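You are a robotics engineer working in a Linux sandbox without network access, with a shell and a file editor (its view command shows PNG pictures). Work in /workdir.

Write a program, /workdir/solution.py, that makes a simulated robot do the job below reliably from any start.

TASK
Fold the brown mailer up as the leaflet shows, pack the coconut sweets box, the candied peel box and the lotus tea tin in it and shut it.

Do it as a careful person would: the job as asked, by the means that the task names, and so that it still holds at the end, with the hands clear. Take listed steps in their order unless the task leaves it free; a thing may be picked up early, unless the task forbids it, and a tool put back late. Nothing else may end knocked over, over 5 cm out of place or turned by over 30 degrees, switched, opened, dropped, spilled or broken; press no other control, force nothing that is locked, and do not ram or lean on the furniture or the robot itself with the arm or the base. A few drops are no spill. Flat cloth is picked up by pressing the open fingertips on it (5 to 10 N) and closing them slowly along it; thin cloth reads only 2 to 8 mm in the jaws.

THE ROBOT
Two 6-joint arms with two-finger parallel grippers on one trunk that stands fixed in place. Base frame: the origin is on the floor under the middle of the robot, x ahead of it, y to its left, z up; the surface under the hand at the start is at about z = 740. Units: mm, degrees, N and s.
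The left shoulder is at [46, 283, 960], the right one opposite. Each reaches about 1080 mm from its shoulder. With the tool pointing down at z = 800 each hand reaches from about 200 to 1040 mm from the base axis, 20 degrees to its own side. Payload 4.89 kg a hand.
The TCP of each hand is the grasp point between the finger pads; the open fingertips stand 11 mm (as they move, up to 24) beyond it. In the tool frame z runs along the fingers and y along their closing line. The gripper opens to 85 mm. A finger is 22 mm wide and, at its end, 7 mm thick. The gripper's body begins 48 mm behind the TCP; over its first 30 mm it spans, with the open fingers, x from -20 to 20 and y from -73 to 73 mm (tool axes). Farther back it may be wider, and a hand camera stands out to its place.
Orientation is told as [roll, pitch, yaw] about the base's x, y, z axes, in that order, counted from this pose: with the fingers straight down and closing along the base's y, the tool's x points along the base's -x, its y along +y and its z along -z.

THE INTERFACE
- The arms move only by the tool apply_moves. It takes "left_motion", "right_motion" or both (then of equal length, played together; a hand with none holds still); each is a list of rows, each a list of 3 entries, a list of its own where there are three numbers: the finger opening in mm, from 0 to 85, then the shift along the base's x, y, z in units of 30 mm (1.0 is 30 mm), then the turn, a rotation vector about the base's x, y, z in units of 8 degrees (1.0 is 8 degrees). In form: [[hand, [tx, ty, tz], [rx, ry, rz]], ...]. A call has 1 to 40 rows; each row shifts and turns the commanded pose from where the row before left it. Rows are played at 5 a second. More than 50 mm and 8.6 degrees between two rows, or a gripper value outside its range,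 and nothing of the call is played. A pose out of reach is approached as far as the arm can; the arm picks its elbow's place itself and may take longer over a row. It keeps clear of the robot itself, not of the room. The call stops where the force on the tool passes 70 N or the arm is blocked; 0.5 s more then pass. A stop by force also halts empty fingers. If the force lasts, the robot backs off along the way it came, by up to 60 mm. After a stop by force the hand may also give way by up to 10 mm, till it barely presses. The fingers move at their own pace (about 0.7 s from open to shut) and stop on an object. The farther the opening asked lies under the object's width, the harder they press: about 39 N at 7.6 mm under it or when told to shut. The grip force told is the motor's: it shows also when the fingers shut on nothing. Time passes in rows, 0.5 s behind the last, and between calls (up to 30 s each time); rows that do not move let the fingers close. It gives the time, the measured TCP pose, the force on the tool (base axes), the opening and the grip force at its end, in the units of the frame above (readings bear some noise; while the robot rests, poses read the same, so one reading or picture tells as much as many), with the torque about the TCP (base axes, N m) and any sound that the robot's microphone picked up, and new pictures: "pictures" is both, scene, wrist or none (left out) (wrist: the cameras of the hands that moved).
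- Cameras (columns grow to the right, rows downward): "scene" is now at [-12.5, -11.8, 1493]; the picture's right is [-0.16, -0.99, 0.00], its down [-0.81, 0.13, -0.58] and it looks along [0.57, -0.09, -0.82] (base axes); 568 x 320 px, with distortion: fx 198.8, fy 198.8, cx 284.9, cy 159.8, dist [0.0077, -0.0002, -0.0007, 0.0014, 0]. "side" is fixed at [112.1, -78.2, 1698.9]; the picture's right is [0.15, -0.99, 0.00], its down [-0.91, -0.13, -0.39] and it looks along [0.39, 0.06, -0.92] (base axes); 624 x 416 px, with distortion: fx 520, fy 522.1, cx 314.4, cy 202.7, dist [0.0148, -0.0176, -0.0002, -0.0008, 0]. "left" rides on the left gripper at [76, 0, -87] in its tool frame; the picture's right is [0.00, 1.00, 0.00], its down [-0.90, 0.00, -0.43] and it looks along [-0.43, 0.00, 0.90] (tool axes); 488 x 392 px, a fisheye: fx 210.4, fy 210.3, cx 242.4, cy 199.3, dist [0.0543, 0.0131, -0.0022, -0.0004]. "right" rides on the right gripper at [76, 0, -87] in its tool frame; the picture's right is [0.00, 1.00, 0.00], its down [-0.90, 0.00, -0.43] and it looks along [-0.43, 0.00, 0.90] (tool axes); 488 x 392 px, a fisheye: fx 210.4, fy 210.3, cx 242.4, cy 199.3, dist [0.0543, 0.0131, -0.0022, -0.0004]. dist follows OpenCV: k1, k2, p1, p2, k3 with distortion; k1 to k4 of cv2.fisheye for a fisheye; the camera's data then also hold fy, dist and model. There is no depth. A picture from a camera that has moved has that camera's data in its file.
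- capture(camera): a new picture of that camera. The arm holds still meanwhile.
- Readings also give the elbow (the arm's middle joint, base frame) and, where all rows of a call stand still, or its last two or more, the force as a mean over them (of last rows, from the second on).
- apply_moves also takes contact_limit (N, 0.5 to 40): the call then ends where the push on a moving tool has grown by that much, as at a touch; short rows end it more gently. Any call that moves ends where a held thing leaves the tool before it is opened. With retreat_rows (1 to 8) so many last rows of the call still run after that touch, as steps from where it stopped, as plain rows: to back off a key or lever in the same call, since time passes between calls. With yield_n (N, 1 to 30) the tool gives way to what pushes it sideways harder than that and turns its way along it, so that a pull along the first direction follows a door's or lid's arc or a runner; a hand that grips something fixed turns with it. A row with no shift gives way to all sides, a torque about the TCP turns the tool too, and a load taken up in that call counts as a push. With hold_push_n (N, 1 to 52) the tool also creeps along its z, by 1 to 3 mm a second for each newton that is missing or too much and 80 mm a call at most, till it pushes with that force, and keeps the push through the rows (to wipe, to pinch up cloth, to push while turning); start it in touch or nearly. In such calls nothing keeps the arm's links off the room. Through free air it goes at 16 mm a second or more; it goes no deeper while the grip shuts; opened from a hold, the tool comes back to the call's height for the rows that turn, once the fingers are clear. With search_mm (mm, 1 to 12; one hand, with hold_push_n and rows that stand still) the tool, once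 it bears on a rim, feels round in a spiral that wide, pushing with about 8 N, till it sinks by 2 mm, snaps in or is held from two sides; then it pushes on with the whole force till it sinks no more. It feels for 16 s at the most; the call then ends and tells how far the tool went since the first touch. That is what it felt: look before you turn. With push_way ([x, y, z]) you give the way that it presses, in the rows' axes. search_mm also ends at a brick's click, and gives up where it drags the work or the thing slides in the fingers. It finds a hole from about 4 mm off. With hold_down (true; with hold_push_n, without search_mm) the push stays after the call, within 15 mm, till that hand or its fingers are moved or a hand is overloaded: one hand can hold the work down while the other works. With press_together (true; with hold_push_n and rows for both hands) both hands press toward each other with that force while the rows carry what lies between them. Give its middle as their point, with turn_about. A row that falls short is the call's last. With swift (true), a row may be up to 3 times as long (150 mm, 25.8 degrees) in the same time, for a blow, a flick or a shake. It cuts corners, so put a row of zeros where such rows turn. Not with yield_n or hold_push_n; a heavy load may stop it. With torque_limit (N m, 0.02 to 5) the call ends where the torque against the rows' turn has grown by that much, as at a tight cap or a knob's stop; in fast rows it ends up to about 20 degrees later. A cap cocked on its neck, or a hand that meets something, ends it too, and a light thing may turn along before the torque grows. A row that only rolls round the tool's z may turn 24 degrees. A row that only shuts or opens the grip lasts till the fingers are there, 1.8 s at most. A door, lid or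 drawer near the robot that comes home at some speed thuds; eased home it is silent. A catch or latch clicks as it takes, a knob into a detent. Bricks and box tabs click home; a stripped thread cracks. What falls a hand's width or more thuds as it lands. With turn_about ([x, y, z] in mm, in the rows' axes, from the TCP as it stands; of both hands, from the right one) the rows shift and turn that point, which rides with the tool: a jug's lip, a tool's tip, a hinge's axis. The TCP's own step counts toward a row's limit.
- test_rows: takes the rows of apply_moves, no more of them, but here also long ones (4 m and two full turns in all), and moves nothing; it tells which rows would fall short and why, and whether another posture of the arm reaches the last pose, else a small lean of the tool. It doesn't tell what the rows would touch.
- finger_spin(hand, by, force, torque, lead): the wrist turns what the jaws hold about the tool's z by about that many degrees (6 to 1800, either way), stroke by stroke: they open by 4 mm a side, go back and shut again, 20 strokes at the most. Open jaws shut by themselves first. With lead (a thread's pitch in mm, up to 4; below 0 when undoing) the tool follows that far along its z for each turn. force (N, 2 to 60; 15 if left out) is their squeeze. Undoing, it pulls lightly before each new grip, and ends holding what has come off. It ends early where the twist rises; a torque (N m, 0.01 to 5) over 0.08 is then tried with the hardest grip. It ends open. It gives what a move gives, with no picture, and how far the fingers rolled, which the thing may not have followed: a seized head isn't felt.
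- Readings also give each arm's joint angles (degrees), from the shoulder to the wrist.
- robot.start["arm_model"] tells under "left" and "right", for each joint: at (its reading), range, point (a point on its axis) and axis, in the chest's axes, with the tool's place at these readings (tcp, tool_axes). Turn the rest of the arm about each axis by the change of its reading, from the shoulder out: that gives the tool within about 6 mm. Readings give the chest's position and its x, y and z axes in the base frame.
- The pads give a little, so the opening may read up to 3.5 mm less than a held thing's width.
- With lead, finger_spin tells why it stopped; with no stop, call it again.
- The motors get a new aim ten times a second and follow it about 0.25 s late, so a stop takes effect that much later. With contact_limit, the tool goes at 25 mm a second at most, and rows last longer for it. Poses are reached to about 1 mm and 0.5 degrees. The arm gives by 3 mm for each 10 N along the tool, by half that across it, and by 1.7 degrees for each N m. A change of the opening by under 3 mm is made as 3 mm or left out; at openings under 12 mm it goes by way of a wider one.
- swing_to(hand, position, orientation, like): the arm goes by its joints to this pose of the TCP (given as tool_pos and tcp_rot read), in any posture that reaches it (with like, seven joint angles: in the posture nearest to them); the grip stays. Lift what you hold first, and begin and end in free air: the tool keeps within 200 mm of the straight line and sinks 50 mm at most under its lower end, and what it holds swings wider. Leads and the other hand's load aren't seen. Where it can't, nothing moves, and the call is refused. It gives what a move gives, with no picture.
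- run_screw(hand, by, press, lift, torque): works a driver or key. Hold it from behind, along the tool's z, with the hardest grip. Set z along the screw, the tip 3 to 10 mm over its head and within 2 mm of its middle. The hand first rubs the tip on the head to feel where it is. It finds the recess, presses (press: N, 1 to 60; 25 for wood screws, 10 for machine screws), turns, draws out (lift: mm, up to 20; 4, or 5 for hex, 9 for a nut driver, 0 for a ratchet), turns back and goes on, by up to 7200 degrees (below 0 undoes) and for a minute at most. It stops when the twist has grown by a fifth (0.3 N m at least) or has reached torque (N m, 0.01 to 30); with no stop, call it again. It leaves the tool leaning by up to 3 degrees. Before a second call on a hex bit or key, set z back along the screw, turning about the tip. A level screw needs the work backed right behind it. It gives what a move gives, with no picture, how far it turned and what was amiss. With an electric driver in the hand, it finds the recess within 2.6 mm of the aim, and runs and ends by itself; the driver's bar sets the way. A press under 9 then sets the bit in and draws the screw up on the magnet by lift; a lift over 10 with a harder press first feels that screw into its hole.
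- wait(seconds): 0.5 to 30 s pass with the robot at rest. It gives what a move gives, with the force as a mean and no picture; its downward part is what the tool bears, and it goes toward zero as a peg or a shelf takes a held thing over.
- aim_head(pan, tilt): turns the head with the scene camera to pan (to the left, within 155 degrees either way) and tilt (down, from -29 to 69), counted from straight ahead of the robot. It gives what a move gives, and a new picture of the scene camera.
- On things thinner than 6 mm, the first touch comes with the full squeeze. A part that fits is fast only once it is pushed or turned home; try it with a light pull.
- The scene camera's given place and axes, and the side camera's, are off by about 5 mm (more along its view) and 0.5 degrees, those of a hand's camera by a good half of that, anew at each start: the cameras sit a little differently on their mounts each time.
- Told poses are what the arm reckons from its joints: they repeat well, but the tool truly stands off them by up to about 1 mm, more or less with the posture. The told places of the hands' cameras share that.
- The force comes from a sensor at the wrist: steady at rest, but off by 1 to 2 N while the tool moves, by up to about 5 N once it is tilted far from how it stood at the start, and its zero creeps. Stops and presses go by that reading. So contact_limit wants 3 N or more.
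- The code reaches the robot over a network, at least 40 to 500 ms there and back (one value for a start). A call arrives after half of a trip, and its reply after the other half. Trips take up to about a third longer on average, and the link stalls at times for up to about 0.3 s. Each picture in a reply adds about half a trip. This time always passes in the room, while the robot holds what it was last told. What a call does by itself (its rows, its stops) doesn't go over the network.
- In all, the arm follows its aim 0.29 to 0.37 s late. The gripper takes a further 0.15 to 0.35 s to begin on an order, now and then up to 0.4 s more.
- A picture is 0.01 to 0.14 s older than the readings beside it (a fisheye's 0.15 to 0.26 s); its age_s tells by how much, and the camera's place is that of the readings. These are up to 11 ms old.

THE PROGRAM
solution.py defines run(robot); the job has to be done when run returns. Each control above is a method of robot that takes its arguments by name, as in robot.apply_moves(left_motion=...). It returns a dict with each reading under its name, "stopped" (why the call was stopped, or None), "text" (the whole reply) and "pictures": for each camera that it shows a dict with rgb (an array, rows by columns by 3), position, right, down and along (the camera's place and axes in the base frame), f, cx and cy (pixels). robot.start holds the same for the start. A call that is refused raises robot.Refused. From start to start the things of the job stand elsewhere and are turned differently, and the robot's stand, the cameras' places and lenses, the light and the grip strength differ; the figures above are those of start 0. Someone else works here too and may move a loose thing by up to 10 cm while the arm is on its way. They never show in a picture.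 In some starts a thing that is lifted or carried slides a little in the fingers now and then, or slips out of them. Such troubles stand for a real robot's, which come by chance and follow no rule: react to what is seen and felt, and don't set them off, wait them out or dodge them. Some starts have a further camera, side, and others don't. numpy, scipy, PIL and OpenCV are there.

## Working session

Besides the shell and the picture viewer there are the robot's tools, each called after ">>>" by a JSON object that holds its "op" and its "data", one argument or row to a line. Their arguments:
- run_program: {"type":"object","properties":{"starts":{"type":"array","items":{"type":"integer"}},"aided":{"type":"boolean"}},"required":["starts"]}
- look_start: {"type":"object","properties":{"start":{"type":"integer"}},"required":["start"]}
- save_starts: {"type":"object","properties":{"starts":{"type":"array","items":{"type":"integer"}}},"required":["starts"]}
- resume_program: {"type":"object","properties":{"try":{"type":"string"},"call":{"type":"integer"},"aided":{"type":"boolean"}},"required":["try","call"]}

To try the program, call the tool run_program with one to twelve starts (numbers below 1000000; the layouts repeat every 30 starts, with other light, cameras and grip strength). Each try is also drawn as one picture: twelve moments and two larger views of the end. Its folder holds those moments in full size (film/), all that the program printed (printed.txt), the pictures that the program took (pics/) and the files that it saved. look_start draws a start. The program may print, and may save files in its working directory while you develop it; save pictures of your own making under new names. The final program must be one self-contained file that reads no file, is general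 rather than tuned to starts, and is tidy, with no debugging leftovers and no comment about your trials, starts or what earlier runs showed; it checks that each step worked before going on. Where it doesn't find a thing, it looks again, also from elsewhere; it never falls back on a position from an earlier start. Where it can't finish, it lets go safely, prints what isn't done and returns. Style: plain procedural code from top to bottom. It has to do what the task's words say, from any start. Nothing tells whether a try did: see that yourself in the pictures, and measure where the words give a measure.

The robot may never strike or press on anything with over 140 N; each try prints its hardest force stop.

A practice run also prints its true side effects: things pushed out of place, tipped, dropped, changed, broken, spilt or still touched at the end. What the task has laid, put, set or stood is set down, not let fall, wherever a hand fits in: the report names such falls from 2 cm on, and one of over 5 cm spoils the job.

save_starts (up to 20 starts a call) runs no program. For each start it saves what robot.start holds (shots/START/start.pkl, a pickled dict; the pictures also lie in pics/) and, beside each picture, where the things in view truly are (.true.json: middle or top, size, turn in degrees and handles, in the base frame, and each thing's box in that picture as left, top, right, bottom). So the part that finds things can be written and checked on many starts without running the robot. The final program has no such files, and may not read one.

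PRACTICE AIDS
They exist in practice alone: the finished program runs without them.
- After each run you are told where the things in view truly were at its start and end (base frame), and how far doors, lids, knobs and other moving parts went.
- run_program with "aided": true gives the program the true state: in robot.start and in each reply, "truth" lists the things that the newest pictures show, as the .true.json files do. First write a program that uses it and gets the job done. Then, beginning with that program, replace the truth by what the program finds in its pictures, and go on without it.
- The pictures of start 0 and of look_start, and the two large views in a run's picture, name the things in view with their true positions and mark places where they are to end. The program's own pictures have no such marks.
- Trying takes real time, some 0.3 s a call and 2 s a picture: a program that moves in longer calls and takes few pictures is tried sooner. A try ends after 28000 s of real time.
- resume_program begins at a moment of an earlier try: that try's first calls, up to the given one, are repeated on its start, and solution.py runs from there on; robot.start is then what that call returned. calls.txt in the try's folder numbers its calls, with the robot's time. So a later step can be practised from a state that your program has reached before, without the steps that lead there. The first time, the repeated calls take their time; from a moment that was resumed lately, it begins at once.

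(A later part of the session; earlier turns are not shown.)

```bash
cd /workdir && cat src/p2_vision.py
```

```text
# ---------------------------------------------------------------- the mailer and the goods

CARD = 2.8
# panel: parent, the u or v of its hinge in the flat blank, the way that it folds, its outline
MIDDLE_PANELS = {
    'front': ('base', -49, -1, [(-49, 89.5), (-102.3, 89.5)]),
    'back': ('base', 49, 1, [(49, 89.5), (101, 89.5)]),
    'lid': ('back', 101, 1, [(101, 82), (196.5, 82)]),
    'tuck': ('lid', 196.5, 1, [(196.5, 77), (226, 77), (239, 71), (244, 57)])}
SIDE_PANELS = {
    'front ear': ('front', 89.5, [(-52, 89.5), (-52, 134.5), (-85, 134.5), (-99.5, 110), (-100.5, 89.5)]),
    'back ear': ('back', 89.5, [(52, 89.5), (52, 134.5), (84, 134.5), (99, 110), (100, 89.5)]),
    'wing': ('lid', 82, [(104, 82), (109, 99), (122, 112), (145, 126), (176, 126), (190, 82)]),
    'outer': ('base', 93, [(-50.5, 93), (50.5, 93), (50.5, 146.5), (-50.5, 146.5)]),
    'top': ('outer', 146.5, [(-47, 146.5), (47, 146.5), (47, 153.5), (-47, 153.5)]),
    'inner': ('top', 153.5, [(-46.5, 153.5), (46.5, 153.5), (44.5, 205), (-44.5, 205)])}

TIN, COCONUT, CANDIED = 'lotus tea tin', 'coconut sweets box', 'candied peel box'
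WORK_PLACE = (10, 410), (-350, 330)      # depth behind the table's edge, and left of its middle
LEAFLET = 383, 235                       # the depth at which its stand begins, and half its width
GOODS = {TIN: (44, 44, 24), COCONUT: (70, 36, 22), CANDIED: (66, 36, 20)}      # length, width, height


def list_panels():
    """name: (parent, a point of the hinge, its axis, points round the panel's outline)."""
    def outline(corners):
        corners = np.array(corners, float)
        sides = [np.linspace(a, b, 1 + int(np.linalg.norm(b - a) / 5), endpoint=False)
                 for a, b in zip(corners, np.roll(corners, -1, 0))]
        return np.pad(np.vstack(sides), ((0, 0), (0, 1)))

    panels = {'base': (None, None, None, outline([(-49, 93), (49, 93), (49, -93), (-49, -93)]))}
    for name, (parent, u, way, half) in MIDDLE_PANELS.items():
        panels[name] = (parent, np.array([u, 0, CARD / 2]), np.array([0, -way, 0]),
                        outline(half + [(a, -b) for a, b in half[::-1]]))
    for side in HAND:
        for name, (parent, v, corners) in SIDE_PANELS.items():
            panels[name, side] = (parent if parent in panels else (parent, side), np.array([0, v * side, CARD / 2]),
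                                  np.array([side, 0, 0]), outline([(a, b * side) for a, b in corners]))
    return panels


PANELS = list_panels()


def mailer_faces(frame, folds):
    """The outlines of both faces of every panel, in the base frame."""
    placed, faces = {'base': (np.eye(3), np.zeros(3))}, []
    for name, (parent, hinge, axis, outline) in PANELS.items():
        if parent:
            R, shift = placed[parent]
            fold = cv2.Rodrigues(axis * np.radians(folds.get(name, 0)))[0]
            placed[name] = R @ fold, shift + R @ (hinge - fold @ hinge)
        R, shift = placed[name]
        faces += [(outline + [0, 0, z]) @ R.T + shift for z in (0, CARD)]
    return np.split(to_base(np.vstack(faces), frame), np.cumsum([len(f) for f in faces[:-1]]))


# ---------------------------------------------------------------- pictures

def project(picture, points, mount=None):
    """Where points show in a hand camera's picture. mount: how that camera is off (mm, degrees)."""
    mount = S.mount[picture.side] if mount is None else mount
    seen = ((points - picture.position) @ picture.axes - mount[:3]) @ cv2.Rodrigues(np.radians(mount[3:]))[0]
    radius = np.hypot(seen[..., 0], seen[..., 1]) + 1e-9
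    angle = np.arctan2(radius, seen[..., 2])
    bent = angle * np.polyval([*picture.dist[::-1], 1], angle ** 2)
    return seen[..., :2] * (bent / radius)[..., None] * picture.focus + picture.centre


def sample(image, pixels):
    """The image at these pixels; NaN outside it."""
    return cv2.remap(image, pixels.astype(np.float32), None, cv2.INTER_LINEAR, borderValue=(np.nan,) * 3)


def grid(frame, us, vs, z):
    return to_base(np.stack(np.broadcast_arrays(us[:, None], vs[None, :], z), -1), frame)


def take_picture(side):
    """A hand camera's picture, with its warmth (log red/blue) and lightness against the table's."""
    raw = S.robot.capture(camera=HAND[side])['pictures'][HAND[side]]
    picture = SimpleNamespace(side=side, position=np.array(raw['position']), dist=np.array(raw['dist']),
                              axes=np.column_stack([raw['right'], raw['down'], raw['along']]),
                              focus=np.array([raw['f'], raw['fy']]), centre=np.array([raw['cx'], raw['cy']]) - 0.5)
    rgb = cv2.GaussianBlur(raw['rgb'].astype(np.float32), (0, 0), 0.6) + 2
    warmth, light = np.log(rgb[..., 0] / rgb[..., 2]), np.log(rgb[..., 1])
    top = project(picture, grid(S.table, np.arange(20., 380, 6), np.arange(-330., 320, 6), 0))
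    warmths, lights = sample(warmth, top), sample(light, top)
    lit = lights > np.nanpercentile(lights, 90) - 1.2
    bare = lit & (np.abs(warmths - np.percentile(warmths[lit], 25)) < 0.08)
    table_warmth, table_light = np.median(warmths[bare]), np.median(lights[bare])
    picture.warmth, picture.light = warmth - table_warmth, light - table_light
    picture.brown = (rgb[..., 0] - rgb[..., 2] * np.exp(table_warmth + 0.24)) / np.exp(table_light)
    rows, columns = np.indices(light.shape)
    off_lens = np.hypot(columns - raw['cx'], rows - raw['cy']) > 1.08 * raw['f']
    black = (picture.light < -1.1) & (np.abs(picture.warmth) < 0.35)
    fingers = cv2.dilate(black.astype(np.uint8), np.ones((5, 5))) > 0
    picture.hidden = np.where(off_lens | fingers, np.float32(np.nan), np.float32(0))
    return picture


def seen_from_above(pictures, shade, points):
    """The mean of shade(warmth, light) at these points over the pictures that show them; else NaN."""
    views = []
    for picture in pictures:
        pixels = project(picture, points)
        warmth, light = (np.nan_to_num(sample(image, pixels)) for image in (picture.warmth, picture.light))
        views.append(shade(warmth, light) + sample(picture.hidden, pixels))
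    count = np.isfinite(views).sum(0)
    return np.where(count, np.nansum(views, 0) / np.maximum(count, 1), np.nan).astype(np.float32)


def best_match(image, stencil, turns):
    """Where (row, column, turn, score) an image answers best to stencil(turn); NaN counts as 0."""
    image, best = np.nan_to_num(image), (0, 0, 0, -np.inf)
    for turn in turns:
        score = cv2.filter2D(image, -1, stencil(turn).astype(np.float32), borderType=cv2.BORDER_CONSTANT)
        if score.max() > best[3]:
            best = (*np.unravel_index(score.argmax(), score.shape), turn, score.max())
    return best


def contrast_stencil(inside, around):
    return inside / inside.sum() - around / around.sum()


# ---------------------------------------------------------------- finding the mailer

Fit = namedtuple('Fit', 'frame folds mounts share')


def outline_errors(picture, faces, mount, reach):
    """Compare the model's outline with the picture's edges between card and anything else.

    Gives the model points whose edge was found, their outward normals, the edges' pixels,
    and how many points lie on the visible outline at all.
    """
    pixels = [project(picture, face, mount) for face in faces]
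    mask = np.zeros(picture.light.shape, np.float32)
    for under, upper in zip(pixels[::2], pixels[1::2]):
        for face in (under, (under + upper) / 2, upper):
            cv2.fillPoly(mask, [np.round(face * 16).astype(np.int32)], 1, shift=4)
    along = np.vstack([np.roll(face, -1, 0) - np.roll(face, 1, 0) for face in pixels])
    normal = along[:, ::-1] * [1, -1] / (np.linalg.norm(along, axis=1)[:, None] + 1e-9)
    pixels = np.vstack(pixels)
    ends = sample(mask, pixels[:, None] + normal[:, None] * np.array([-3, -1.2, 1.2, 3])[:, None])
    normal[ends[:, 0] < ends[:, 3]] *= -1
    rim = (ends.sum(1) > 1.5) & (np.minimum(ends[:, :2].max(1), ends[:, 2:].max(1)) < 0.2)
    rim = np.flatnonzero(rim & np.isfinite(sample(picture.hidden, pixels[:, None])[:, 0]))
    if not len(rim):
        return rim, normal[rim], pixels[rim], 0
    steps = np.arange(-reach - 2, reach + 2.1, 0.5)
    brown = sample(picture.brown + picture.hidden, pixels[rim, None] + normal[rim, None] * steps[:, None])
    drop = brown[:, 2:-6] - brown[:, 6:-2]
    drop = np.where((brown[:, :-8] > 0.03) & (brown[:, 8:] < 0) & (drop > 0.08), drop, 0)
    peak = (drop * (1 - 0.5 * np.abs(steps[4:-4]) / reach)).argmax(1)
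    weight = drop ** 2 * (np.abs(np.arange(drop.shape[1]) - peak[:, None]) <= 3)
    found = weight.sum(1) > 0
    offset = (weight @ steps[4:-4])[found] / weight.sum(1)[found]
    index = rim[found]
    return index, normal[index], pixels[index] + normal[index] * offset[:, None], len(rim)


def outline_match(pictures, frame, folds, mounts):
    """How many points of the model's outline lie on an edge in the pictures, and how many show."""
    faces, on_edge, visible = mailer_faces(frame, folds), 0, 0
    for picture in pictures:
        index, _, pixels, count = outline_errors(picture, faces, mounts[picture.side], 3)
        miss = np.linalg.norm(project(picture, np.vstack(faces)[index], mounts[picture.side]) - pixels, axis=1)
        on_edge, visible = on_edge + np.clip(2 - miss, 0, 1).sum(), visible + count
    return on_edge, visible


def fit_mailer(pictures, frame, start, loose, calibrate=False):
    """Fit the mailer's place, the loose folds ({name: spread}) and perhaps the cameras' mounts."""
    def unpack(values):
        mounts = dict(zip(HAND, values[-12:].reshape(2, 6))) if calibrate else S.mount
        return Frame(*values[:3]), {**start, **dict(zip(loose, values[3:]))}, mounts

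    def misses(values, edges):
        frame, folds, mounts = unpack(values)
        points = np.vstack(mailer_faces(frame, folds))
        return np.concatenate([((project(p, points[index], mounts[p.side]) - pixels) * normal).sum(1)
                               for p, (index, normal, pixels, _) in zip(pictures, edges)])

    guess = np.array([*frame, *(start.get(name, 0) for name in loose), *[0] * 12 * calibrate], float)
    spread = np.array([20, 20, 8, *loose.values(), *[2.5, 2.5, 2.5, 0.25, 0.25, 0.25] * 2 * calibrate], float)
    values = guess.copy()
    for reach in (14, 14, 10, 7, 5, 3, 3):
        frame, folds, mounts = unpack(values)
        faces = mailer_faces(frame, folds)
        edges = [outline_errors(p, faces, mounts[p.side], reach) for p in pictures]
        miss = misses(values, edges)
        slope = np.column_stack([(misses(values + 0.1 * e, edges) - miss) / 0.1 for e in np.eye(len(values))])
        change = np.zeros(len(values))
        for _ in range(4):
            weight = 0.3 / (1 + ((miss + slope @ change) / (reach / 3)) ** 2) ** 2
            change = -np.linalg.solve(slope.T * weight @ slope + np.diag(spread ** -2),
                                      slope.T * weight @ miss + (values - guess) / spread ** 2)
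        values += change
    on_edge, visible = outline_match(pictures, *unpack(values))
    return Fit(*unpack(values), on_edge / max(100, visible))


def find_blank(pictures):
    """The flat blank, anywhere on the table."""
    us, vs = np.arange(-100., 480, 4), np.arange(-420., 420, 4)
    card = seen_from_above(pictures[-2:], lambda warmth, _: (warmth > 0.26) & (warmth < 1),
                           grid(S.table, us, vs, CARD))

    def stencil(turn):
        inside = np.zeros((141, 141), np.uint8)
        for face in mailer_faces(Frame(0, 0, turn), {}):
            cv2.fillPoly(inside, [np.round(face[:, 1::-1] / 4 + 70).astype(np.int32)], 1)
        return contrast_stencil(inside, cv2.dilate(inside, np.ones((13, 13))) - inside)

    row, column, turn, _ = best_match(card, stencil, range(-48, 49, 4))
    rough = on_table(us[row], vs[column])._replace(turn=S.table.turn + turn)
    return fit_mailer(pictures, rough, {}, {}, calibrate=True)


def search_around(pictures, folds):
    """The place, around the last known one, where the mailer's shape covers the most card."""
    cards = [np.nan_to_num(np.sign(p.brown) + p.hidden)[::3, ::3] for p in pictures]
    faces = [face[::2] for face in mailer_faces(Frame(0, 0, 0), folds)[1::2]]
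    points, ends = np.vstack(faces) - [0, 0, TABLE_Z], np.cumsum([len(face) for face in faces[:-1]])

    def covered(frame):
        total = 0
        for picture, card in zip(pictures, cards):
            shape = np.zeros(card.shape, np.uint8)
            for face in np.split(np.round(project(picture, to_base(points, frame)) / 3).astype(np.int32), ends):
                cv2.fillPoly(shape, [face], 1)
            total += card[shape > 0].sum()
        return total

    best = S.frame
    for step, turn, count in ((25, 15, 6), (9, 5, 2), (3, 2, 2)):
        shifts, turns = step * np.arange(-count, count + 1), turn * np.arange(-2, 3)
        best = max((Frame(best.x + dx, best.y + dy, best.turn + dt) for dx in shifts for dy in shifts for dt in turns),
                   key=covered)
    return best


def find_mailer(pictures, states):
    """The mailer's fit, and that one of these states of its folds which the pictures bear out best."""
    def fit_with(frame, state):
        folds = {**S.folds, **state}
        loose = {name: 6 for name in ('back', 'front') if 10 < folds.get(name, 0) < 90}
        if folds.get('back', 0) > 10:
            loose.update({'lid': 6, 'tuck': 10, ('wing', LEFT): 12, ('wing', RIGHT): 12})
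        return fit_mailer(pictures, frame, folds, loose)

    def settle(fit):
        def evidence(state):
            on_edge, visible = outline_match(pictures, fit.frame, {**fit.folds, **state}, S.mount)
            return 2 * on_edge - visible
        state = max(states, key=evidence)
        return fit_with(fit.frame, state), state

    found = [settle(fit_with(S.frame, {}))]
    if found[0][0].share < 0.7:
        for state in states[::max(len(states) - 1, 1)]:      # the first and the last
            found.append(settle(fit_with(search_around(pictures, {**S.folds, **state}), state)))
    return max(found, key=lambda result: result[0].share)


def find_table_edge(pictures):
    """The front edge: the first straight step in colour on the way from the blank to the robot."""
    us, vs = np.arange(-260., -40), np.arange(-260., 260, 4)
    best = None
    for turn in np.arange(-4, 4.1, 0.25):
        frame = S.frame._replace(turn=turn)
        points, steps = grid(frame, us, vs, 0), []
        for picture in pictures:
            if to_frame(picture.position, frame)[0] > -40:
                pixels = project(picture, points)
                bare = picture.hidden + np.where(picture.warmth > 0.24, np.float32(np.nan), np.float32(0))
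                colour = np.dstack([sample(picture.light + bare, pixels), 4 * sample(picture.warmth, pixels)])
                steps.append(np.minimum(np.linalg.norm(colour[4:] - colour[:-4], axis=2), 0.4))
        steps = np.hstack(steps)
        strength = np.nansum(steps, 1) / np.maximum(np.isfinite(steps).sum(1), steps.shape[1] / 3)
        row = strength.argmax()
        if best is None or strength[row] > best[0]:
            near = np.maximum(strength - 0.6 * strength[row], 0) * (np.abs(np.arange(len(strength)) - row) < 6)
            best = strength[row], Frame(*to_base((near @ us[2:-2] / near.sum(), 0, 0), frame)[:2], turn)
    return best[1]


def find_housings(pictures):
    """The blue caps of the tall filter housings to the right, as points in the base frame."""
    us, vs = np.arange(0., 420, 3), np.arange(-620., -150, 3)
    blue = seen_from_above(pictures, lambda warmth, _: warmth < -0.7, grid(S.table, us, vs, 124))
    ahead, left = (np.indices((25, 25)) - 12) * 3
    radius = np.hypot(ahead, left)
    stencil, caps = contrast_stencil(radius < 27, (abs(radius - 33) < 4) & (left < 6)), []
    for _ in range(3):
        row, column, _, score = best_match(blue, lambda _: stencil, [0])
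        if score > 0.35:
            caps.append(to_base((us[row], vs[column], 124), S.table))
        cv2.circle(blue, (int(column), int(row)), 18, 0, -1)
    return caps


# ---------------------------------------------------------------- finding the goods

def find_good(name, pictures, frame, us, vs, packed=False):
    """Where this good's top face shows best within the ranges us, vs of the frame, and how well."""
    length, width, height = GOODS[name]

    def colour(warmth, light):
        if name == CANDIED:
            return np.clip((warmth + 0.6 * np.minimum(light, 0) - 0.72) / 0.25, 0, 1)      # shadows look warm too
        around = cv2.morphologyEx(light, cv2.MORPH_OPEN, np.ones((35, 35)))
        ground = -0.9 if packed else np.maximum(around + 0.1, 0.05)
        return np.clip((0.4 - warmth) / 0.12, 0, 1) * np.clip((light - ground) / 0.25, 0, 1)

    def stencil(turn, toward_camera):
        def outside(shift):
            local = (np.indices((73, 73)).transpose(1, 2, 0) * 1.5 - 54 - shift) @ rot('z', turn)[:2, :2]
            if name == TIN:
                return np.linalg.norm(local, axis=2) - 20.5
            return (np.abs(local) - [length / 2, width / 2]).max(2)
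        beyond = np.min([outside(toward_camera * k) for k in (0, 0.5, 1)], 0)
        return contrast_stencil(np.clip(0.5 - outside(0) / 1.5, 0, 1), np.clip(4.5 - abs(beyond - 6) / 1.5, 0, 1))

    us, vs, turns, sides = np.arange(*us, 1.5), np.arange(*vs, 1.5), range(0, 180, 10), np.zeros(2)
    for _ in range(2):
        points = grid(frame, us, vs, height + CARD * packed)
        depth, left, _ = np.moveaxis(to_frame(points, S.table), -1, 0)
        image = seen_from_above(pictures, colour, points) * ((depth < LEAFLET[0]) | (abs(left) > LEAFLET[1]))
        row, column, turn, score = best_match(image, lambda t: stencil(t, sides), [0] if name == TIN else turns)
        place = np.array([us[row], vs[column], height])
        ray = min((to_frame(p.position, frame) - place for p in pictures), key=np.linalg.norm)
        sides, turns = ray[:2] * height / (ray[2] + height), np.arange(turn - 10, turn + 11, 2)
        us, vs = us[max(row - 45, 0):row + 46], vs[max(column - 45, 0):column + 46]
    return Frame(*to_base(place, frame)[:2], frame.turn + turn), score


# ---------------------------------------------------------------- looking

# where a hand looks at the mailer from (u, v, z, lean back), clear of the raised lid
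FROM_THE_FRONT, FROM_THE_SIDE, FROM_HIGH_UP = (10, 160, 215, -10), (90, 195, 215, 0), (40, 130, 310, 0)


def look(*sides):
    wait(0.5)
    return [take_picture(s) for s in sides]


def outlook(side, view=FROM_THE_FRONT):
    u, v, z, back = view
    return tip((u, v * side, z), axes(back), gap=60, rows=3)


def inspect(states=({},), view=FROM_THE_FRONT):
    """The free hands look at the mailer. Notes its place and which state it is in; gives its folds."""
    sides, found = [s for s in HAND if s != S.holder], []
    for view in (view, FROM_HIGH_UP, FROM_THE_SIDE, view):
        move({s: [raised(s, 170), outlook(s, view)] for s in sides})
        found.append(find_mailer(look(*sides), states))
        fit, state = max(found, key=lambda result: result[0].share)
        if fit.share > 0.78:
            break
    require(fit.share > 0.62, 'the mailer was not recognised')
    S.frame = fit.frame
    S.folds.update(state)
    return fit.folds


def look_over_table(depth, left):
    move({s: [raised(s, 250), tip(to_frame(to_base((depth, left * s, 260), S.table), S.frame), axes(), 85)]
          for s in HAND})
    return look(*HAND)


def locate(name, pictures=()):
    """Find a good on the table; where these pictures leave a doubt, look from other sides too."""
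    best, views = (None, 0), [(290, 200), (170, 230), (400, 150), (90, 120)]
    while best[1] < 0.8 and views:
        place, score = find_good(name, pictures or look_over_table(*views.pop(0)), S.table, *WORK_PLACE)
        if score > best[1] and (np.abs(to_frame((place.x, place.y, 0), S.frame)[:2]) > (50, 93)).any():
            best = place, score
        pictures = ()
    require(best[1] > 0.62, f'the {name} was not found')
    S.goods[name] = best[0]


def survey():
    """Find blank, table edge, housings and goods, and learn how the hand cameras sit."""
    for x in (640, 540, 740):
        move({s: [raised(s, 270), tip((x, 150 * s, 290), axes(), 85, rows=3)] for s in HAND})
        blank = find_blank(look(*HAND))
        if blank.share > 0.6:
            break
    require(blank.share > 0.6, 'the blank was not found')
    for _ in range(3):
        S.frame, pictures = blank.frame._replace(turn=0), []
        for u, v, z, yaw in ((150, 150, 270, 0), (60, 120, 240, -90), (60, 150, 240, 0)):
            move({s: tip((u, v * s, z), axes(yaw=yaw * s), 85) for s in HAND})
            pictures += look(*HAND)
        blank = find_blank(pictures)
        if blank.share > 0.85:
            break
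    require(blank.share > 0.6, 'the blank was not found')
    S.frame, S.mount = blank.frame, blank.mounts
    S.table = find_table_edge(pictures)
    S.housings = find_housings(pictures)
    if S.housings:
        S.table = on_table(0, np.median(to_frame(S.housings, S.table)[:, 1]) + 378)
    for name in GOODS:
        locate(name, pictures)
```

```bash
cd /workdir && cat src/p3_steps.py; cat dev/debug.py; cat dev/sum.sh dev/f.sh
```

```text
# ---------------------------------------------------------------- holding and moving the mailer

AT_EDGE = 67, -20       # there the front wall of the flat blank overhangs the table


def stands_at(goal, front, back, aside, turn):
    """Whether the mailer is at the goal within these margins."""
    off = to_frame(to_base((0, 0, 0), S.frame), goal)
    return -front < off[0] < back and abs(off[1]) < aside and abs(S.frame.turn - goal.turn) < turn


def slide_to_edge(front, aside, turn):
    """Slide the blank to the table's edge (within these margins), a fingertip on each side flap."""
    goal = on_table(*AT_EDGE)
    for _ in range(6):
        if stands_at(goal, front, 2.5, aside, turn):
            return
        flaps = {s: tip((0, 125 * s, CARD), axes(-10), 0, (11, 0)) for s in HAND}
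        move({s: shifted(flaps[s], dz=60) for s in HAND})
        press(flaps, 5.5)
        pressing = {s: here(s) for s in HAND}
        S.frame = goal
        move(pressing, step=3.5, turn=1.5)
        move({s: shifted(pressing[s], dz=20) for s in HAND}, step=6)
        inspect()
    raise Trouble('the blank would not slide to the edge of the table')


def hold_front_wall(side):
    """This hand pinches the front wall near its own end, leaning away from the other hand."""
    grip = tip((-49, 49 * side, 22), axes(left=22 * side, yaw=-90 * side))
    move({side: [shifted(grip, -4, 25 * side, 70, gap=34), shifted(grip, -4, gap=34)]}, step=30)
    move({side: [shifted(grip, -2), shifted(grip, rows=2)]})
    require(1.5 < reading(side, 'finger_gap') < 7, 'the front wall is not in the jaws')
    S.holder = side


def release_front_wall():
    grip = here(S.holder)
    move({S.holder: [shifted(grip, gap=34), shifted(grip, -4, gap=34),
                     shifted(grip, -4, 25 * S.holder, 70, gap=34)]}, step=30)
    S.holder = None


def hold_at(side, goal):
    """This hand takes the mailer by its front wall, slides it to the goal and keeps hold of it."""
    holds_well = S.holder == side and abs(reading(side, 'contact_force')[2]) < 6      # else it has slid in the jaws
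    if holds_well and stands_at(goal, 10, 10, 10, 5):
        return
    if S.holder and not holds_well:
        release_front_wall()
        inspect()
    if S.holder != side:
        hold_front_wall(side)
    grip = here(side)
    S.frame = goal
    move({side: shifted(grip, dz=0.5)}, step=15)
    move({side: grip})
    inspect()


def hold_for_work_on(side):
    """The other hand holds the mailer where the flap of this side has room."""
    hold_at(-side, on_table(125, 25 - 45 * side))


def packing_place(aside=0):
    return on_table(max(125, 510 - S.table.x), 5 + aside)


def place_for_packing(aside=0):
    """Leave the mailer standing free, clear of everything. Its front wall is free next to the tin."""
    if not stands_at(packing_place(aside), 20, 20, 20, 10):
        hold_at(S.tin_side or LEFT, packing_place(aside))
    if S.holder:
        release_front_wall()
        inspect()


def stands_for_packing():
    inspect()
    return stands_at(packing_place(), 20, 20, 20, 10)


# ---------------------------------------------------------------- folding
# A crease keeps about 0.6 of the deepest angle that it is held at, so each is folded too far.

def fold_back_wall():
    """Raise back wall and lid. The front wall overhangs the table, so the blank can be rocked."""
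    def on_overhang(z, lean, rows=1):
        return tip((-93.5, 25, z), axes(lean, 0, -90), 85, (0, -42.5), rows)

    def on_flap(z):
        return tip((0, 168, z), axes(0, 15, -90), 60, (11, 0))

    def under_tuck(angle):
        c, s = cos_sin(angle)
        under = np.interp(angle, [8, 15, 75, 105, 148], [24, 28, 22, 14, 7])
        R = rot('z', np.interp(angle, [60, 110], [22, 0])) @ axes(0, -np.interp(angle, [100, 150], [45, 15]), -90)
        return tip((49 + 169 * c + under * s, -63, max(12, 1.4 + 169 * s - under * c)), R)

    def behind_wall(angle, radius):
        c, s = cos_sin(angle)
        return tip((49 + radius * c + 1.4 * s, -40, 1.4 + radius * s - 1.4 * c), axes(15, 0, -90), 0, (0, -7))

    slide_to_edge(front=2.5, aside=8, turn=1.5)
    lever = to_frame(to_base((0, 0, 0), S.table), S.frame)[0] + 93.5
    move({LEFT: [on_overhang(40, -20), on_overhang(12, -20)],
          RIGHT: [shifted(under_tuck(8), 20, -60, 40), shifted(under_tuck(8), 20, -50)]})
    move({LEFT: on_overhang(CARD - 0.29 * lever, -21)}, step=4)
    move({RIGHT: under_tuck(8)}, step=20)
    move({LEFT: on_overhang(CARD - 0.29 * lever, -11, 4)})
    move({LEFT: on_overhang(-4, -5, 3)})
    move({LEFT: on_overhang(-4, 1, 3)})
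    move({RIGHT: [under_tuck(a) for a in (*range(20, 91, 10), *range(80, 39, -10))]}, step=20)
    move({LEFT: [on_overhang(35, 1), on_flap(30), on_flap(12)]})
    move({LEFT: on_flap(-5)}, step=6)
    move({RIGHT: [under_tuck(a) for a in range(50, 131, 10)]
          + [behind_wall(130, 150), behind_wall(132, 100), behind_wall(134, 44)]}, step=16)
    move({RIGHT: [behind_wall(a, 44) for a in (146, 152, 158)]}, step=4)
    wait(6)
    move({RIGHT: [behind_wall(*at) for at in ((140, 44), (120, 50), (120, 120), (100, 150), (75, 150))]},
         step=20)
    move({RIGHT: shifted(here(RIGHT), 20, -130, 30), LEFT: on_flap(60)})
    S.folds['back'] = 82


def back_wall_stands():
    return inspect([{'back': angle} for angle in range(2, 87, 4)])['back'] > 76


def fold_front_wall():
    """The right hand holds the base down; the left one lifts the overhanging wall from below."""
    def on_base(z):
        return tip((10, -52, z), axes(-17), 50, (11, 0))

    def on_wall(angle):
        c, s = cos_sin(angle)
        R = axes(np.interp(angle, [0, 60, 140], [-18, -25, -35]), 0, -175)
        radius, beyond = (53.3, np.interp(angle, [0, 65], [16, 13])) if angle < 65 else (41, 0)
        point = np.array([-49 - radius * c - 1.4 * s, 60, 1.4 + radius * s - 1.4 * c])
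        return tip(point + beyond * R[:, 2], R, 0, (11, 0))

    slide_to_edge(front=9, aside=15, turn=4)
    aside = tip((-30, -180, 200), axes(), 50)
    move({RIGHT: [aside, aside, on_base(60), on_base(12)],
          LEFT: [tip((-30, 180, 150), axes(yaw=-80)), tip((-60, 180, 100), axes(yaw=-90)),
                 tip((-110, 100, 50), axes(-15, 0, -175)), shifted(on_wall(0), -15, 0, 40)]})
    move({RIGHT: on_base(-8), LEFT: shifted(on_wall(0), -7, 0, -2)}, step=10)
    move({LEFT: [on_wall(a) for a in range(0, 61, 10)]}, step=6)
    move({LEFT: [on_wall(a) for a in (*range(70, 141, 10), 147)]}, step=8)
    wait(8)
    move({LEFT: [on_wall(a) for a in range(130, 69, -10)]}, step=10)
    move({LEFT: shifted(here(LEFT), -20, 0, 60), RIGHT: on_base(70)}, step=20)
    move({LEFT: tip((-50, 180, 150), axes(yaw=-90)), RIGHT: aside})
    S.folds['front'] = 82


def front_wall_stands():
    return inspect([{'front': angle} for angle in range(2, 87, 4)])['front'] > 72


def fold_ears(side):
    """Sweep the two ears of this side in over the base; the hand leans clear of the lid's wing."""
    def at(u, v, back, left, yaw, z=16):
        return tip((u, v * side, z), axes(back, left * side, -yaw * side))

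    hold_for_work_on(side)
    sweep = [at(*pose) for pose in ((78, 121, 0, 36, 90), (54, 127, 0, 35, 80), (33, 123, -6, 33, 62),
                                    (20, 114, -13, 30, 45), (14, 100, -19, 27, 28), (13, 87, -23, 24, 12),
                                    (18, 75, -26, 20, 0), (22, 68, -27, 18, 0))]
    move({side: [at(88, 190, 0, 25, 90, 90), at(88, 165, 0, 36, 90, 40), at(88, 121, 0, 36, 90)]}, step=30)
    move({side: sweep}, step=6)
    wait(3)
    move({side: sweep[6:3:-1] + [at(10, 125, -15, 28, 20, 25), at(0, 160, -5, 25, 0, 80)]}, step=12)
    sweep = [at(u, v, 0, left, 0) for u, v, left in ((-61, 118, 30), (-53, 120, 30), (-39, 119, 30), (-27, 109, 30),
                                                     (-22, 98, 30), (-17, 92, 25), (-14, 81, 20), (-18, 68, 15))]
    move({side: [at(-76, 150, 0, 30, 0, 80), at(-76, 118, 0, 30, 0)]}, step=30)
    move({side: sweep}, step=6)
    wait(3)
    move({side: sweep[6:3:-1] + [at(-22, 125, 0, 30, 0, 25), at(-22, 160, 0, 30, 0, 80)]}, step=12)
    S.folds['back ear', side] = S.folds['front ear', side] = 85


def ears_are_in(side):
    """Neither ear stands out any more beyond the mailer's outline."""
    back, front = ('back ear', side), ('front ear', side)
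    folds = inspect([{back: a, front: b} for a in (85, 10, -5) for b in (85, 10, -5)], FROM_THE_SIDE)
    return folds[back] == folds[front] == 85


def square_back_wall(side):
    """Hold the lid upright for a while, so that the back ears lie low enough for the side walls."""
    def behind_lid(angle):
        c, s = cos_sin(angle)
        return tip((49 + 170 * c + 1.4 * s, 55 * side, 1.4 + 170 * s - 1.4 * c),
                   axes(30, 0, -90 * side), 0, (0, -7 * side))

    way = [tip((60, 190 * side, 200), axes(yaw=-45 * side)), tip((130, 140 * side, 220), axes(30, 0, -90 * side))]
    move({side: way + [shifted(behind_lid(70), dz=50), behind_lid(70)]})
    move({side: [behind_lid(a) for a in (80, 88, 93)]}, step=15)
    wait(5)
    move({side: [behind_lid(84), behind_lid(72)]}, step=15)
    move({side: way[::-1]})


def finger_edge(side, v, z, gap, lean, outer, rows=1):
    """The pose with the inner edge of the outer or the inner fingertip at v, z; clear of the lid."""
    edge = 7, (side if outer else -side) * gap / 2
    return tip((-4, v * side, z), rot('x', -lean * side) @ axes(-10), gap, edge, rows)


def on_inner_wall(angle, radius):
    """Where (v, z) the upper face of the inner wall is once it has turned over by this angle."""
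    c, s = cos_sin(angle)
    top_c, top_s = cos_sin(min(0.68 * angle, 90))
    return 93 - 7 * top_s - radius * s + 1.4 * c, 54.9 + 7 * top_c + radius * c + 1.4 * s


def side_wall(side, outer, top, inner):
    return {('outer', side): outer, ('top', side): top, ('inner', side): inner}


def raise_side_wall(side):
    """The holding hand rolls the mailer to lift the flap; this hand raises it and bends it over."""
    def rolled(pose, angle):
        R, pivot = rot('x', angle * side), np.array([0, -93 * side, 1.4])
        return Pose(pivot + R @ (pose.p - pivot), R @ pose.R, pose.gap)

    def under_flap(angle):
        c, s = cos_sin(angle)
        lean, gap = np.interp(angle, [0, 25, 90], [42, 28, 10]), np.interp(angle, [30, 70], [60, 30])
        down, inward = np.interp(angle, [0, 20, 70, 90], [15, 24, 24, 17]) * np.array(cos_sin(lean))
        v, z = 93 + 114.5 * c + 1.4 * s, 1.4 + 114.5 * s - 1.4 * c
        return finger_edge(side, v - inward, z - down, gap, lean, True)

    def bending(angle):
        v, z = on_inner_wall(angle, 34)
        return finger_edge(side, v - 3 * cos_sin(angle)[1], z, 30, np.interp(angle, [0, 90], [10, 0]), True)

    hold_for_work_on(side)
    S.clicked = False
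    grip, below = here(-side), shifted(rolled(under_flap(0), 10), dz=-27)
    move({-side: rolled(grip, 10), side: shifted(below, 0, 20 * side, 90)}, step=30)
    move({side: shifted(below, 0, 20 * side)}, step=30)
    require(move({side: below}, step=5, contact_limit=7), 'the finger did not get under the flap')
    move({side: [rolled(under_flap(a), 10 - a / 3) for a in (0, 10, 20, 30)],
          -side: [rolled(grip, 10 - a / 3) for a in (0, 10, 20, 30)]}, step=8)
    move({side: [under_flap(a) for a in range(40, 91, 10)]}, step=12)
    move({side: [bending(a) for a in range(15, 96, 16)]}, step=8)
    wait(3)
    move({side: [bending(75), bending(45), finger_edge(side, 100, 105, 30, 10, True),
                 finger_edge(side, 150, 115, 30, 25, True)]}, step=15)
    S.folds.update(side_wall(side, 50, 40, 8))


def side_wall_is_raised(side):
    states = [side_wall(side, outer, top, 8) for outer in range(0, 71, 5) for top in range(0, 61, 10)]
    folds = inspect(states)
    return folds['outer', side] >= 35 and folds['top', side] >= 20


def lock_side_wall(side):
    """Roll the inner wall down over the ears and pinch the double wall till its tab is in the slot."""
    hold_for_work_on(side)
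    if S.folds['back'] < 90:
        square_back_wall(side)
    move({side: [finger_edge(side, 150, z, 58, 45, False) for z in (115, 85)]}, step=30)
    move({side: [finger_edge(side, v, z, 58, 45, False) for v, z in ((125, 86), (93, 90), on_inner_wall(50, 36))]},
         step=10)
    for angle, radius, lean, gap in ((70, 36, 40, 58), (90, 36, 33, 58), (105, 37, 22, 52), (120, 39, 12, 46),
                                     (135, 42, 4, 40), (150, 45, 0, 33)):
        move({side: finger_edge(side, *on_inner_wall(angle, radius), gap, lean, False, 3)}, step=8)
    for gap, z in ((24, 13), (17, 13.5), (11, 14), (4, 14)):
        move({side: finger_edge(side, 94.6 - max(gap, 10) / 2 - gap / 2, z, gap, 0, False, 4)})
    require(7 < reading(side, 'finger_gap') < 13, 'the double wall is not in the jaws')
    move({side: [finger_edge(side, 74.5, 14, 30, 0, False, 5), finger_edge(side, 74.5, 75, 30, 0, False)]}, step=20)
    top = tip((12, 89.5 * side, 59.5), axes(-12), 0, (-11, 0))
    move({side: shifted(top, dz=16, rows=4)})
    press({side: top}, 16)
    move({side: shifted(top, -10, 10 * side, 50)}, step=25)
    S.folds.update(locked_wall(side))


def locked_wall(side):
    return {**side_wall(side, 90, 90, 90), 'front': 90, 'back': 90, ('back ear', side): 90, ('front ear', side): 90}


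def side_wall_is_locked(side):
    """The tab has clicked into its slot, and the wall has not sprung open."""
    walls = {} if S.folds.get(('outer', -side)) == 90 else {'front': 82, 'back': 82}
    sprung = [{**side_wall(side, outer, top, inner), **walls}
              for outer in (45, 55, 65) for top in (35, 50, 65) for inner in (10, 35, 60)]
    return inspect([locked_wall(side), *sprung])['outer', side] == 90 and S.clicked


def fold_wing(side):
    """The far hand steadies the lid by its top edge while this one sweeps the wing in."""
    def on_wing(angle):
        c, s = cos_sin(angle)
        normal = np.array([c, s * side, 0])
        R = axes(np.interp(angle, [0, 90, 150], [0, -12, -20]), np.interp(angle, [0, 90, 150], [28, 20, 5]) * side)
        corner = np.abs(normal @ R)[:2] @ [11, 7]
        return tip(np.array([50 - 34 * s, (82 + 34 * c) * side, 108]) + normal * (1.4 + corner), R)

    grip = tip((50, -30 * side, 134), axes(0, -18 * side, 90 * side))
    above = shifted(grip, 0, -25 * side, 78, gap=44)
    move({-side: [tip((0, -170 * side, 230), axes(yaw=45 * side), 44), above],
          side: [tip((40, 200 * side, 200), axes(left=10 * side)), shifted(on_wing(0), 24, 25 * side, 50)]})
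    move({-side: shifted(grip, gap=44), side: shifted(on_wing(0), 24)}, step=25)
    require(1.5 < set_gap(-side, 0) < 7, 'the lid is not in the jaws')
    move({side: [on_wing(a) for a in (*range(0, 151, 15), 162)]}, step=7)
    wait(6)
    move({side: [on_wing(a) for a in (140, 115, 90, 80)] + [shifted(on_wing(80), -20, 50 * side, 60)]}, step=12)
    set_gap(-side, 44)
    move({-side: above, side: tip((-30, 230 * side, 230), axes())}, step=30)
    S.folds['wing', side] = 95


def wing_is_folded(side):
    return inspect([{('wing', side): angle} for angle in range(0, 111, 5)])['wing', side] > 87


def hold_side_wall():
    grip = tip((-18, -89.3, 33), axes(-20), 9)
    move({RIGHT: [tip((-50, -170, 140), axes(-10), 34), shifted(grip, -16, 0, 45, gap=34)]})
    move({RIGHT: shifted(grip, gap=34)}, step=20)
    require(7 < set_gap(RIGHT, 3) < 13, 'the side wall is not in the jaws')


def release_side_wall():
    set_gap(RIGHT, 34)
    move({RIGHT: shifted(here(RIGHT), -16, 0, 45)}, step=25)


def crease_tuck_flap():
    """Pinch the tuck flap and tip it forward. It is left springy, so that it jams the lid shut."""
    grip = tip((50, 25, 161), axes(0, 15, -90))

    def bent(pitch, lid_back):
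        R, (c, s) = rot('y', -pitch), cos_sin(lid_back)
        hinge = np.array([49.5 + 95.6 * s + 0.12 * lid_back, 0, 53.4 + 95.6 * c])
        return Pose(hinge + R @ (grip.p - [49.5, 0, 149]), R @ grip.R, 0)

    hold_side_wall()
    move({LEFT: [tip((0, 170, 240), axes(yaw=-45), 34), shifted(grip, 0, 15, 50, gap=34)]})
    move({LEFT: shifted(grip, gap=34)}, step=25)
    require(1.5 < set_gap(LEFT, 0) < 7, 'the tuck flap is not in the jaws')
    move({LEFT: [bent(pitch, pitch / 10) for pitch in (*range(10, 71, 10), 76)]}, turn=6)
    move({LEFT: [bent(76, back) for back in (14, 20, 25)]}, step=4)
    wait(5)
    move({LEFT: [bent(70, 12), bent(60, 0)]}, step=8, turn=6)
    set_gap(LEFT, 30)
    grip = here(LEFT)
    move({LEFT: [shifted(grip, *(-55 * grip.R[:, 2])), tip((-10, 40, 235), axes(0, 15, -90), 30)]}, step=25)
    release_side_wall()
    S.folds['tuck'] = 56


def tuck_flap_is_creased():
    return inspect([{'tuck': angle} for angle in range(0, 81, 4)])['tuck'] > 44


def shut_lid():
    """The left hand brings lid and tuck flap down; a right finger on the rim leads the flap in."""
    def on_rim(u, z, v=48):
        return tip((u, -v, z), axes(-10, -26), 0, (-11, 0))

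    def on_tuck(angle, off=1.4):
        c, s = cos_sin(angle)
        return tip((49.5 - 33 * s + off * c, 28, 149 + 33 * c + off * s), axes(42, 0, -90), 46, (0, -23))

    def on_lid(angle, gap, lean, off=1.4, rows=1):
        c, s = cos_sin(angle)
        point = 49.5 - 50 * s + off * c, 28, 53.4 + 50 * c + off * s
        return tip(point, axes(lean, 0, -90), gap, (0, gap / 2), rows)

    move({LEFT: [tip((20, 130, 240), axes(10, 0, -90), 46), shifted(on_tuck(50), 10, 0, 45), on_tuck(50, 10)],
          RIGHT: on_rim(-38, 75)}, step=30)
    require(not move({RIGHT: on_rim(-38, 48)}, step=3, contact_limit=5), 'the finger missed the front rim')
    move({RIGHT: shifted(here(RIGHT), dz=-4)})
    move({LEFT: [on_tuck(a) for a in (55, 65, 75, 85, 95, 105, 118)] + [on_lid(0, 46, 42)]}, step=4)
    move({LEFT: [on_lid(a, 46, 42 - a) for a in (10, 20, 30, 40, 48, 54)]}, step=6, turn=4)
    move({LEFT: [on_lid(55, 51, -10, rows=2), on_lid(56, 58, -6, rows=2), on_lid(57, 68, -3, rows=2),
                 on_lid(58, 72, 0, rows=2)]}, turn=4)
    require(move({LEFT: [on_lid(a, 72, 0) for a in (64, 70, 74)]}, step=3, contact_limit=20), 'the lid jams')
    move({RIGHT: [on_rim(-40, 61, 58), on_rim(-52, 63, 90), on_rim(-80, 100, 140)]}, step=8)
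    require(move({LEFT: [on_lid(a, 72, 0) for a in (80, 86, 90, 94)]}, step=3, contact_limit=20), 'the lid jams')
    move({LEFT: on_lid(94, 72, 0, -3.6)}, step=2)
    wait(8)
    move({LEFT: [on_lid(a, 72, 0) for a in (90, 80, 70)] + [shifted(on_lid(70, 72, 0), dz=50)]}, step=5)
    S.folds['lid'] = S.folds['tuck'] = 90


def lid_is_shut():
    """Seen from the front, a lid that is ajar hides in the mailer's outline; from behind it does not."""
    ajar = [{'lid': angle, 'tuck': tuck} for angle in range(0, 81, 4) for tuck in (60, 85)]
    states = [{'lid': 90, 'tuck': 90}, *ajar]
    if inspect(states)['lid'] < 82:
        return False
    to_leaflet = LEAFLET[0] - to_frame(to_base((0, 0, 0), S.frame), S.table)[0]
    shut = inspect(states, (min(140, to_leaflet - 30), 140, 100, 25))['lid'] > 84
    move({s: outlook(s) for s in HAND})
    return shut


# ======================= development only
import sys, pickle, base64, traceback, inspect as _I
_D = SimpleNamespace(calls=0, truth={}, pics=0, rec=[], last={}, lid=None)
_KEY = {'front': 'FW', 'back': 'BW', 'lid': 'L', 'tuck': 'TF', 'front ear': 'FE', 'back ear': 'BE', 'wing': 'LW', 'outer': 'OW', 'top': 'WT', 'inner': 'IW'}
def _short(n): return _KEY[n] if isinstance(n, str) else 'RL'[n[1] > 0] + _KEY[n[0]]
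def _where():
    skip = ('move', 'call', '_where', 'run', 'set_gap', 'wait', 'look', 'take_picture', '<listcomp>', 'carry', 'carry_out', 'g')
    out = []; f = sys._getframe()
    while f:
        if f.f_globals is globals() and f.f_code.co_name not in skip and f.f_code.co_name[0] != '_': out.append(f'{f.f_code.co_name}:{f.f_lineno}')
        f = f.f_back
    return '<'.join(out[:2])
def _angles(names=None):
    A = {''.join(w[0] for w in n.split()[2:]).upper(): t['now'] for n, t in _D.truth.items() if 'now' in t and 'mailer' in n}
    return {k: v for k, v in A.items() if not names or k in names}
def _tframe():
    t = _D.truth.get('brown mailer')
    return Frame(t['centre'][0], t['centre'][1], wrap(t['yaw'] + 90)) if t else None
def _state():
    t = _tframe(); s = ' '.join(f'{k}={v:.0f}' for k, v in sorted(_angles().items()) if abs(v) > 2.5)
    if t: s += f' box{np.round(to_frame((t.x, t.y, 0), S.frame)[:2]).astype(int).tolist()},{t.turn - S.frame.turn:.0f}'
    k = _D.truth.get('brown mailer tuck flap')
    if k and 744 < k['centre'][2] < 840 and S.folds.get('back', 0) < 10: s += f" tz{k['centre'][2] - 740:.0f}"
    return s.replace(', ', ',')
class _Proxy:
    def __init__(s, robot): s.robot = robot; s.start = robot.start; s.Refused = robot.Refused
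    def __getattr__(s, name):
        def call(**k):
            r = getattr(s.robot, name)(**k); _D.calls += 1
            if r.get('truth'): _D.truth = {t['name']: t for t in r['truth']}
            for n, t in _D.truth.items():
                if n in GOODS or n == 'brown mailer':
                    c = np.array(t['centre']); o = _D.last.get(n); _D.last[n] = c
                    far = min(np.linalg.norm(c - r[h + '_tool_pos']) for h in ('left', 'right')) if 'left_tool_pos' in r else 999
                    if o is not None and np.linalg.norm(c - o) > 25 and 'slide_to' not in _where() and 'hold_at' not in _where() and 'nudge' not in _where() and (n == 'brown mailer' or far > 45):
                        print('    0 MOVED', _D.calls, _where(), n[:7], np.round(c - o).tolist(), 'tilt', t.get('tilt'))
            if name == 'capture': _D.pics += 1; return r
            if 'L' in _angles(): _D.lid = (_angles()['L'], _angles().get('TF'))
            F = {h[0]: np.round(np.array(r[h + '_contact_force']) @ rot('z', S.frame.turn)).astype(int).tolist() for h in ('left', 'right')}
            notes = [l[:110] for l in r['text'].split('\n') if 'heard' in l or 'out of reach' in l]
            if r['stopped']: notes.append('STOP ' + r['stopped'][:75])
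            line = f"{_D.calls} t{r['t']:.0f} {_where()} {F} g{r['left_finger_gap']},{r['right_finger_gap']} {_state()} {' '.join(notes)}".replace(', ', ',').replace("'", '')
            _D.full.write(line + '\n')
            dull = all('heard: click' in n or ('left the tool' in n and 'pack' not in line and 'pick' not in line and 'aside' not in line) or ('changed by as much' in n and ('lower' in line or 'shut_lid' in line)) for n in notes)
            if not dull or max(np.linalg.norm(f) for f in F.values()) > 38: print('   ', line)
            return r
        return call
def _dump(): return pickle.dumps({k: _plain(v) for k, v in vars(S).items() if k not in ('robot', 'reply')})
def _plain(v):
    if isinstance(v, Frame): return ('F', *map(float, v))
    if isinstance(v, Pose): return ('P', *v)
    if isinstance(v, dict): return {k: _plain(x) for k, x in v.items()}
    return v
def _rich(v):
    if isinstance(v, tuple) and v and isinstance(v[0], str) and v[0] in 'FP': return (Frame if v[0] == 'F' else Pose)(*v[1:])
    if isinstance(v, dict): return {k: _rich(x) for k, x in v.items()}
    return v
_fm, _fg = find_mailer, find_good
def find_mailer(pictures, states):
    before, pre = S.frame, _dump()
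    fit, state = _fm(pictures, states)
    t, A = _tframe(), _angles(); d = to_frame((fit.frame.x, fit.frame.y, 0), before)
    _D.rec.append(dict(kind='mailer', pics=list(range(_D.pics - len(pictures), _D.pics)), state=pre, states=list(states), truth=_D.truth, where=_where()))
    seen = ' '.join(f"{_short(n)}={fit.folds[n]:.0f}/{A.get(_short(n), np.nan):.0f}" for n in state)
    print(f"  look {_D.calls} {_I.stack(0)[2].function} sh{fit.share:.2f} moved({d[0]:.1f},{d[1]:.1f},{fit.frame.turn - before.turn:.1f})"
          + (f" err({fit.frame.x - t.x:.1f},{fit.frame.y - t.y:.1f},{fit.frame.turn - t.turn:.1f})" if t else '') + ' ' + seen.replace('/nan', ''))
    return fit, state
def find_good(name, pictures, frame, us, vs, packed=False, **k):
    r, score = _fg(name, pictures, frame, us, vs, packed, **k); t = _D.truth.get(name)
    _D.rec.append(dict(kind='good', name=name, pics=list(range(_D.pics - len(pictures), _D.pics)), state=_dump(), truth=_D.truth, args=(tuple(frame), us, vs, packed)))
    s = f"  {name[:4]} {_D.calls} {_I.stack(0)[1].function} sc{score:.2f} at{np.round(to_frame((r.x, r.y, 0), S.frame if packed else S.table)[:2]).astype(int).tolist()},{wrap(r.turn, 180):.0f}"
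    if t: s += f" err({r.x - t['centre'][0]:.1f},{r.y - t['centre'][1]:.1f},{0 if name == TIN else wrap(r.turn - t['yaw'], 180):.0f}) z{t['centre'][2] - 740:.0f} tilt{t.get('tilt')}"
    if t and (score < 0.62 or np.hypot(r.x - t['centre'][0], r.y - t['centre'][1]) > 7): s += ' MISSED'
    print(s.replace(', ', ','))
    return r, score
_bia = box_is_at
def box_is_at(name, place, pictures):
    ok = _bia(name, place, pictures); t = _D.truth.get(name)
    off = np.round(to_frame(t['centre'], place)[:2]).tolist() if t else None
    print(f'  jaws {_D.calls} {name[:4]} {ok} true off {off}' + ('' if ok and (not t or abs(off[0]) < 8) else ' MISSED'))
    return ok
_TRY = [0]
def _counted(f):
    def g(*a):
        ok = f(*a)
        if not ok: print('RETRY', f.__name__, a, _D.calls, _state())
        return ok
    return g
def run(robot):
    sys.stdout = open('log.txt', 'w', buffering=1); _D.full = open('full.txt', 'w', buffering=1)
    try:
        begin(_Proxy(robot)); first = 0
        if _RESUME:
            first, _D.calls, blob = _RESUME
            vars(S).update({k: _rich(v) for k, v in pickle.loads(base64.b64decode(blob)).items()})
        for i, step in list(enumerate([('survey', survey, lambda: True)] + STEPS))[first:_LAST + 1]:
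            print(f'STAGE {i} {step[0]} call {_D.calls} t={S.reply.get("t")}')
            open(f'state{i}.txt', 'w').write(repr((i, _D.calls, base64.b64encode(_dump()).decode())))
            if i: carry_out(step[0], step[1], _counted(step[2]), *step[3:])
            else:
                survey(); print('  table', np.round(S.table, 1).tolist(), 'blank', np.round(S.frame, 1).tolist(), len(S.housings))
        print('DONE', _state(), 'LID', _D.lid, 't', S.reply['t'])
    except Exception as e:
        print('FAILED', _state()); print(''.join(traceback.format_exc().splitlines(True)[-7:]))
        if isinstance(e, Trouble): let_go()
    pickle.dump(_D.rec, open('rec.pkl', 'wb'))
    sys.stdout.close(); sys.stdout = sys.__stdout__
# sum.sh RUNNUMBER
cd /workdir; for r in $(ls -d runs/$1*); do echo "== $r"; grep -E '^    [0-9]|FAILED|FORCED|DONE|RETRY|Trouble|MISSED|Error|sh0\.[0-7]|^[A-Z][a-z]+ ' $r/log.txt | sed -E 's/ find_good:[0-9]+//; s/ inspect:[0-9]+//; s/ tilt0//; s/ (L|R)(BE|FE|IW|OW|WT)=(8[5-9]|9[0-4])//g; s/ STOP stopped in/ STOP/; s/\{l: //; s/,r: //' | cut -c1-${W:-165} | head -${H:-14}; done; date +%H:%M
# f.sh RUN first last [keys regex]: calls of a run, only the angles asked for
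cd /workdir; python3 - "$@" <<'PY'
import sys,glob,re
a=sys.argv[1:]; d=glob.glob(f'runs/{a[0]}*')[-1]; keys=a[3] if len(a)>3 else '.*'
for l in open(d+'/full.txt'):
    n=int(l.split()[0])
    if int(a[1])<=n<=int(a[2]):
        l=re.sub(r'<\w+:\d+','',l.rstrip()); l=re.sub(r' ([A-Z]+)=-?\d+',lambda m:m.group(0) if re.fullmatch(keys,m.group(1)) else '',l)
        print(l.replace('{l: ','').replace(',r: ','').replace('}','').replace('stopped in ','')[:190])
PY
```

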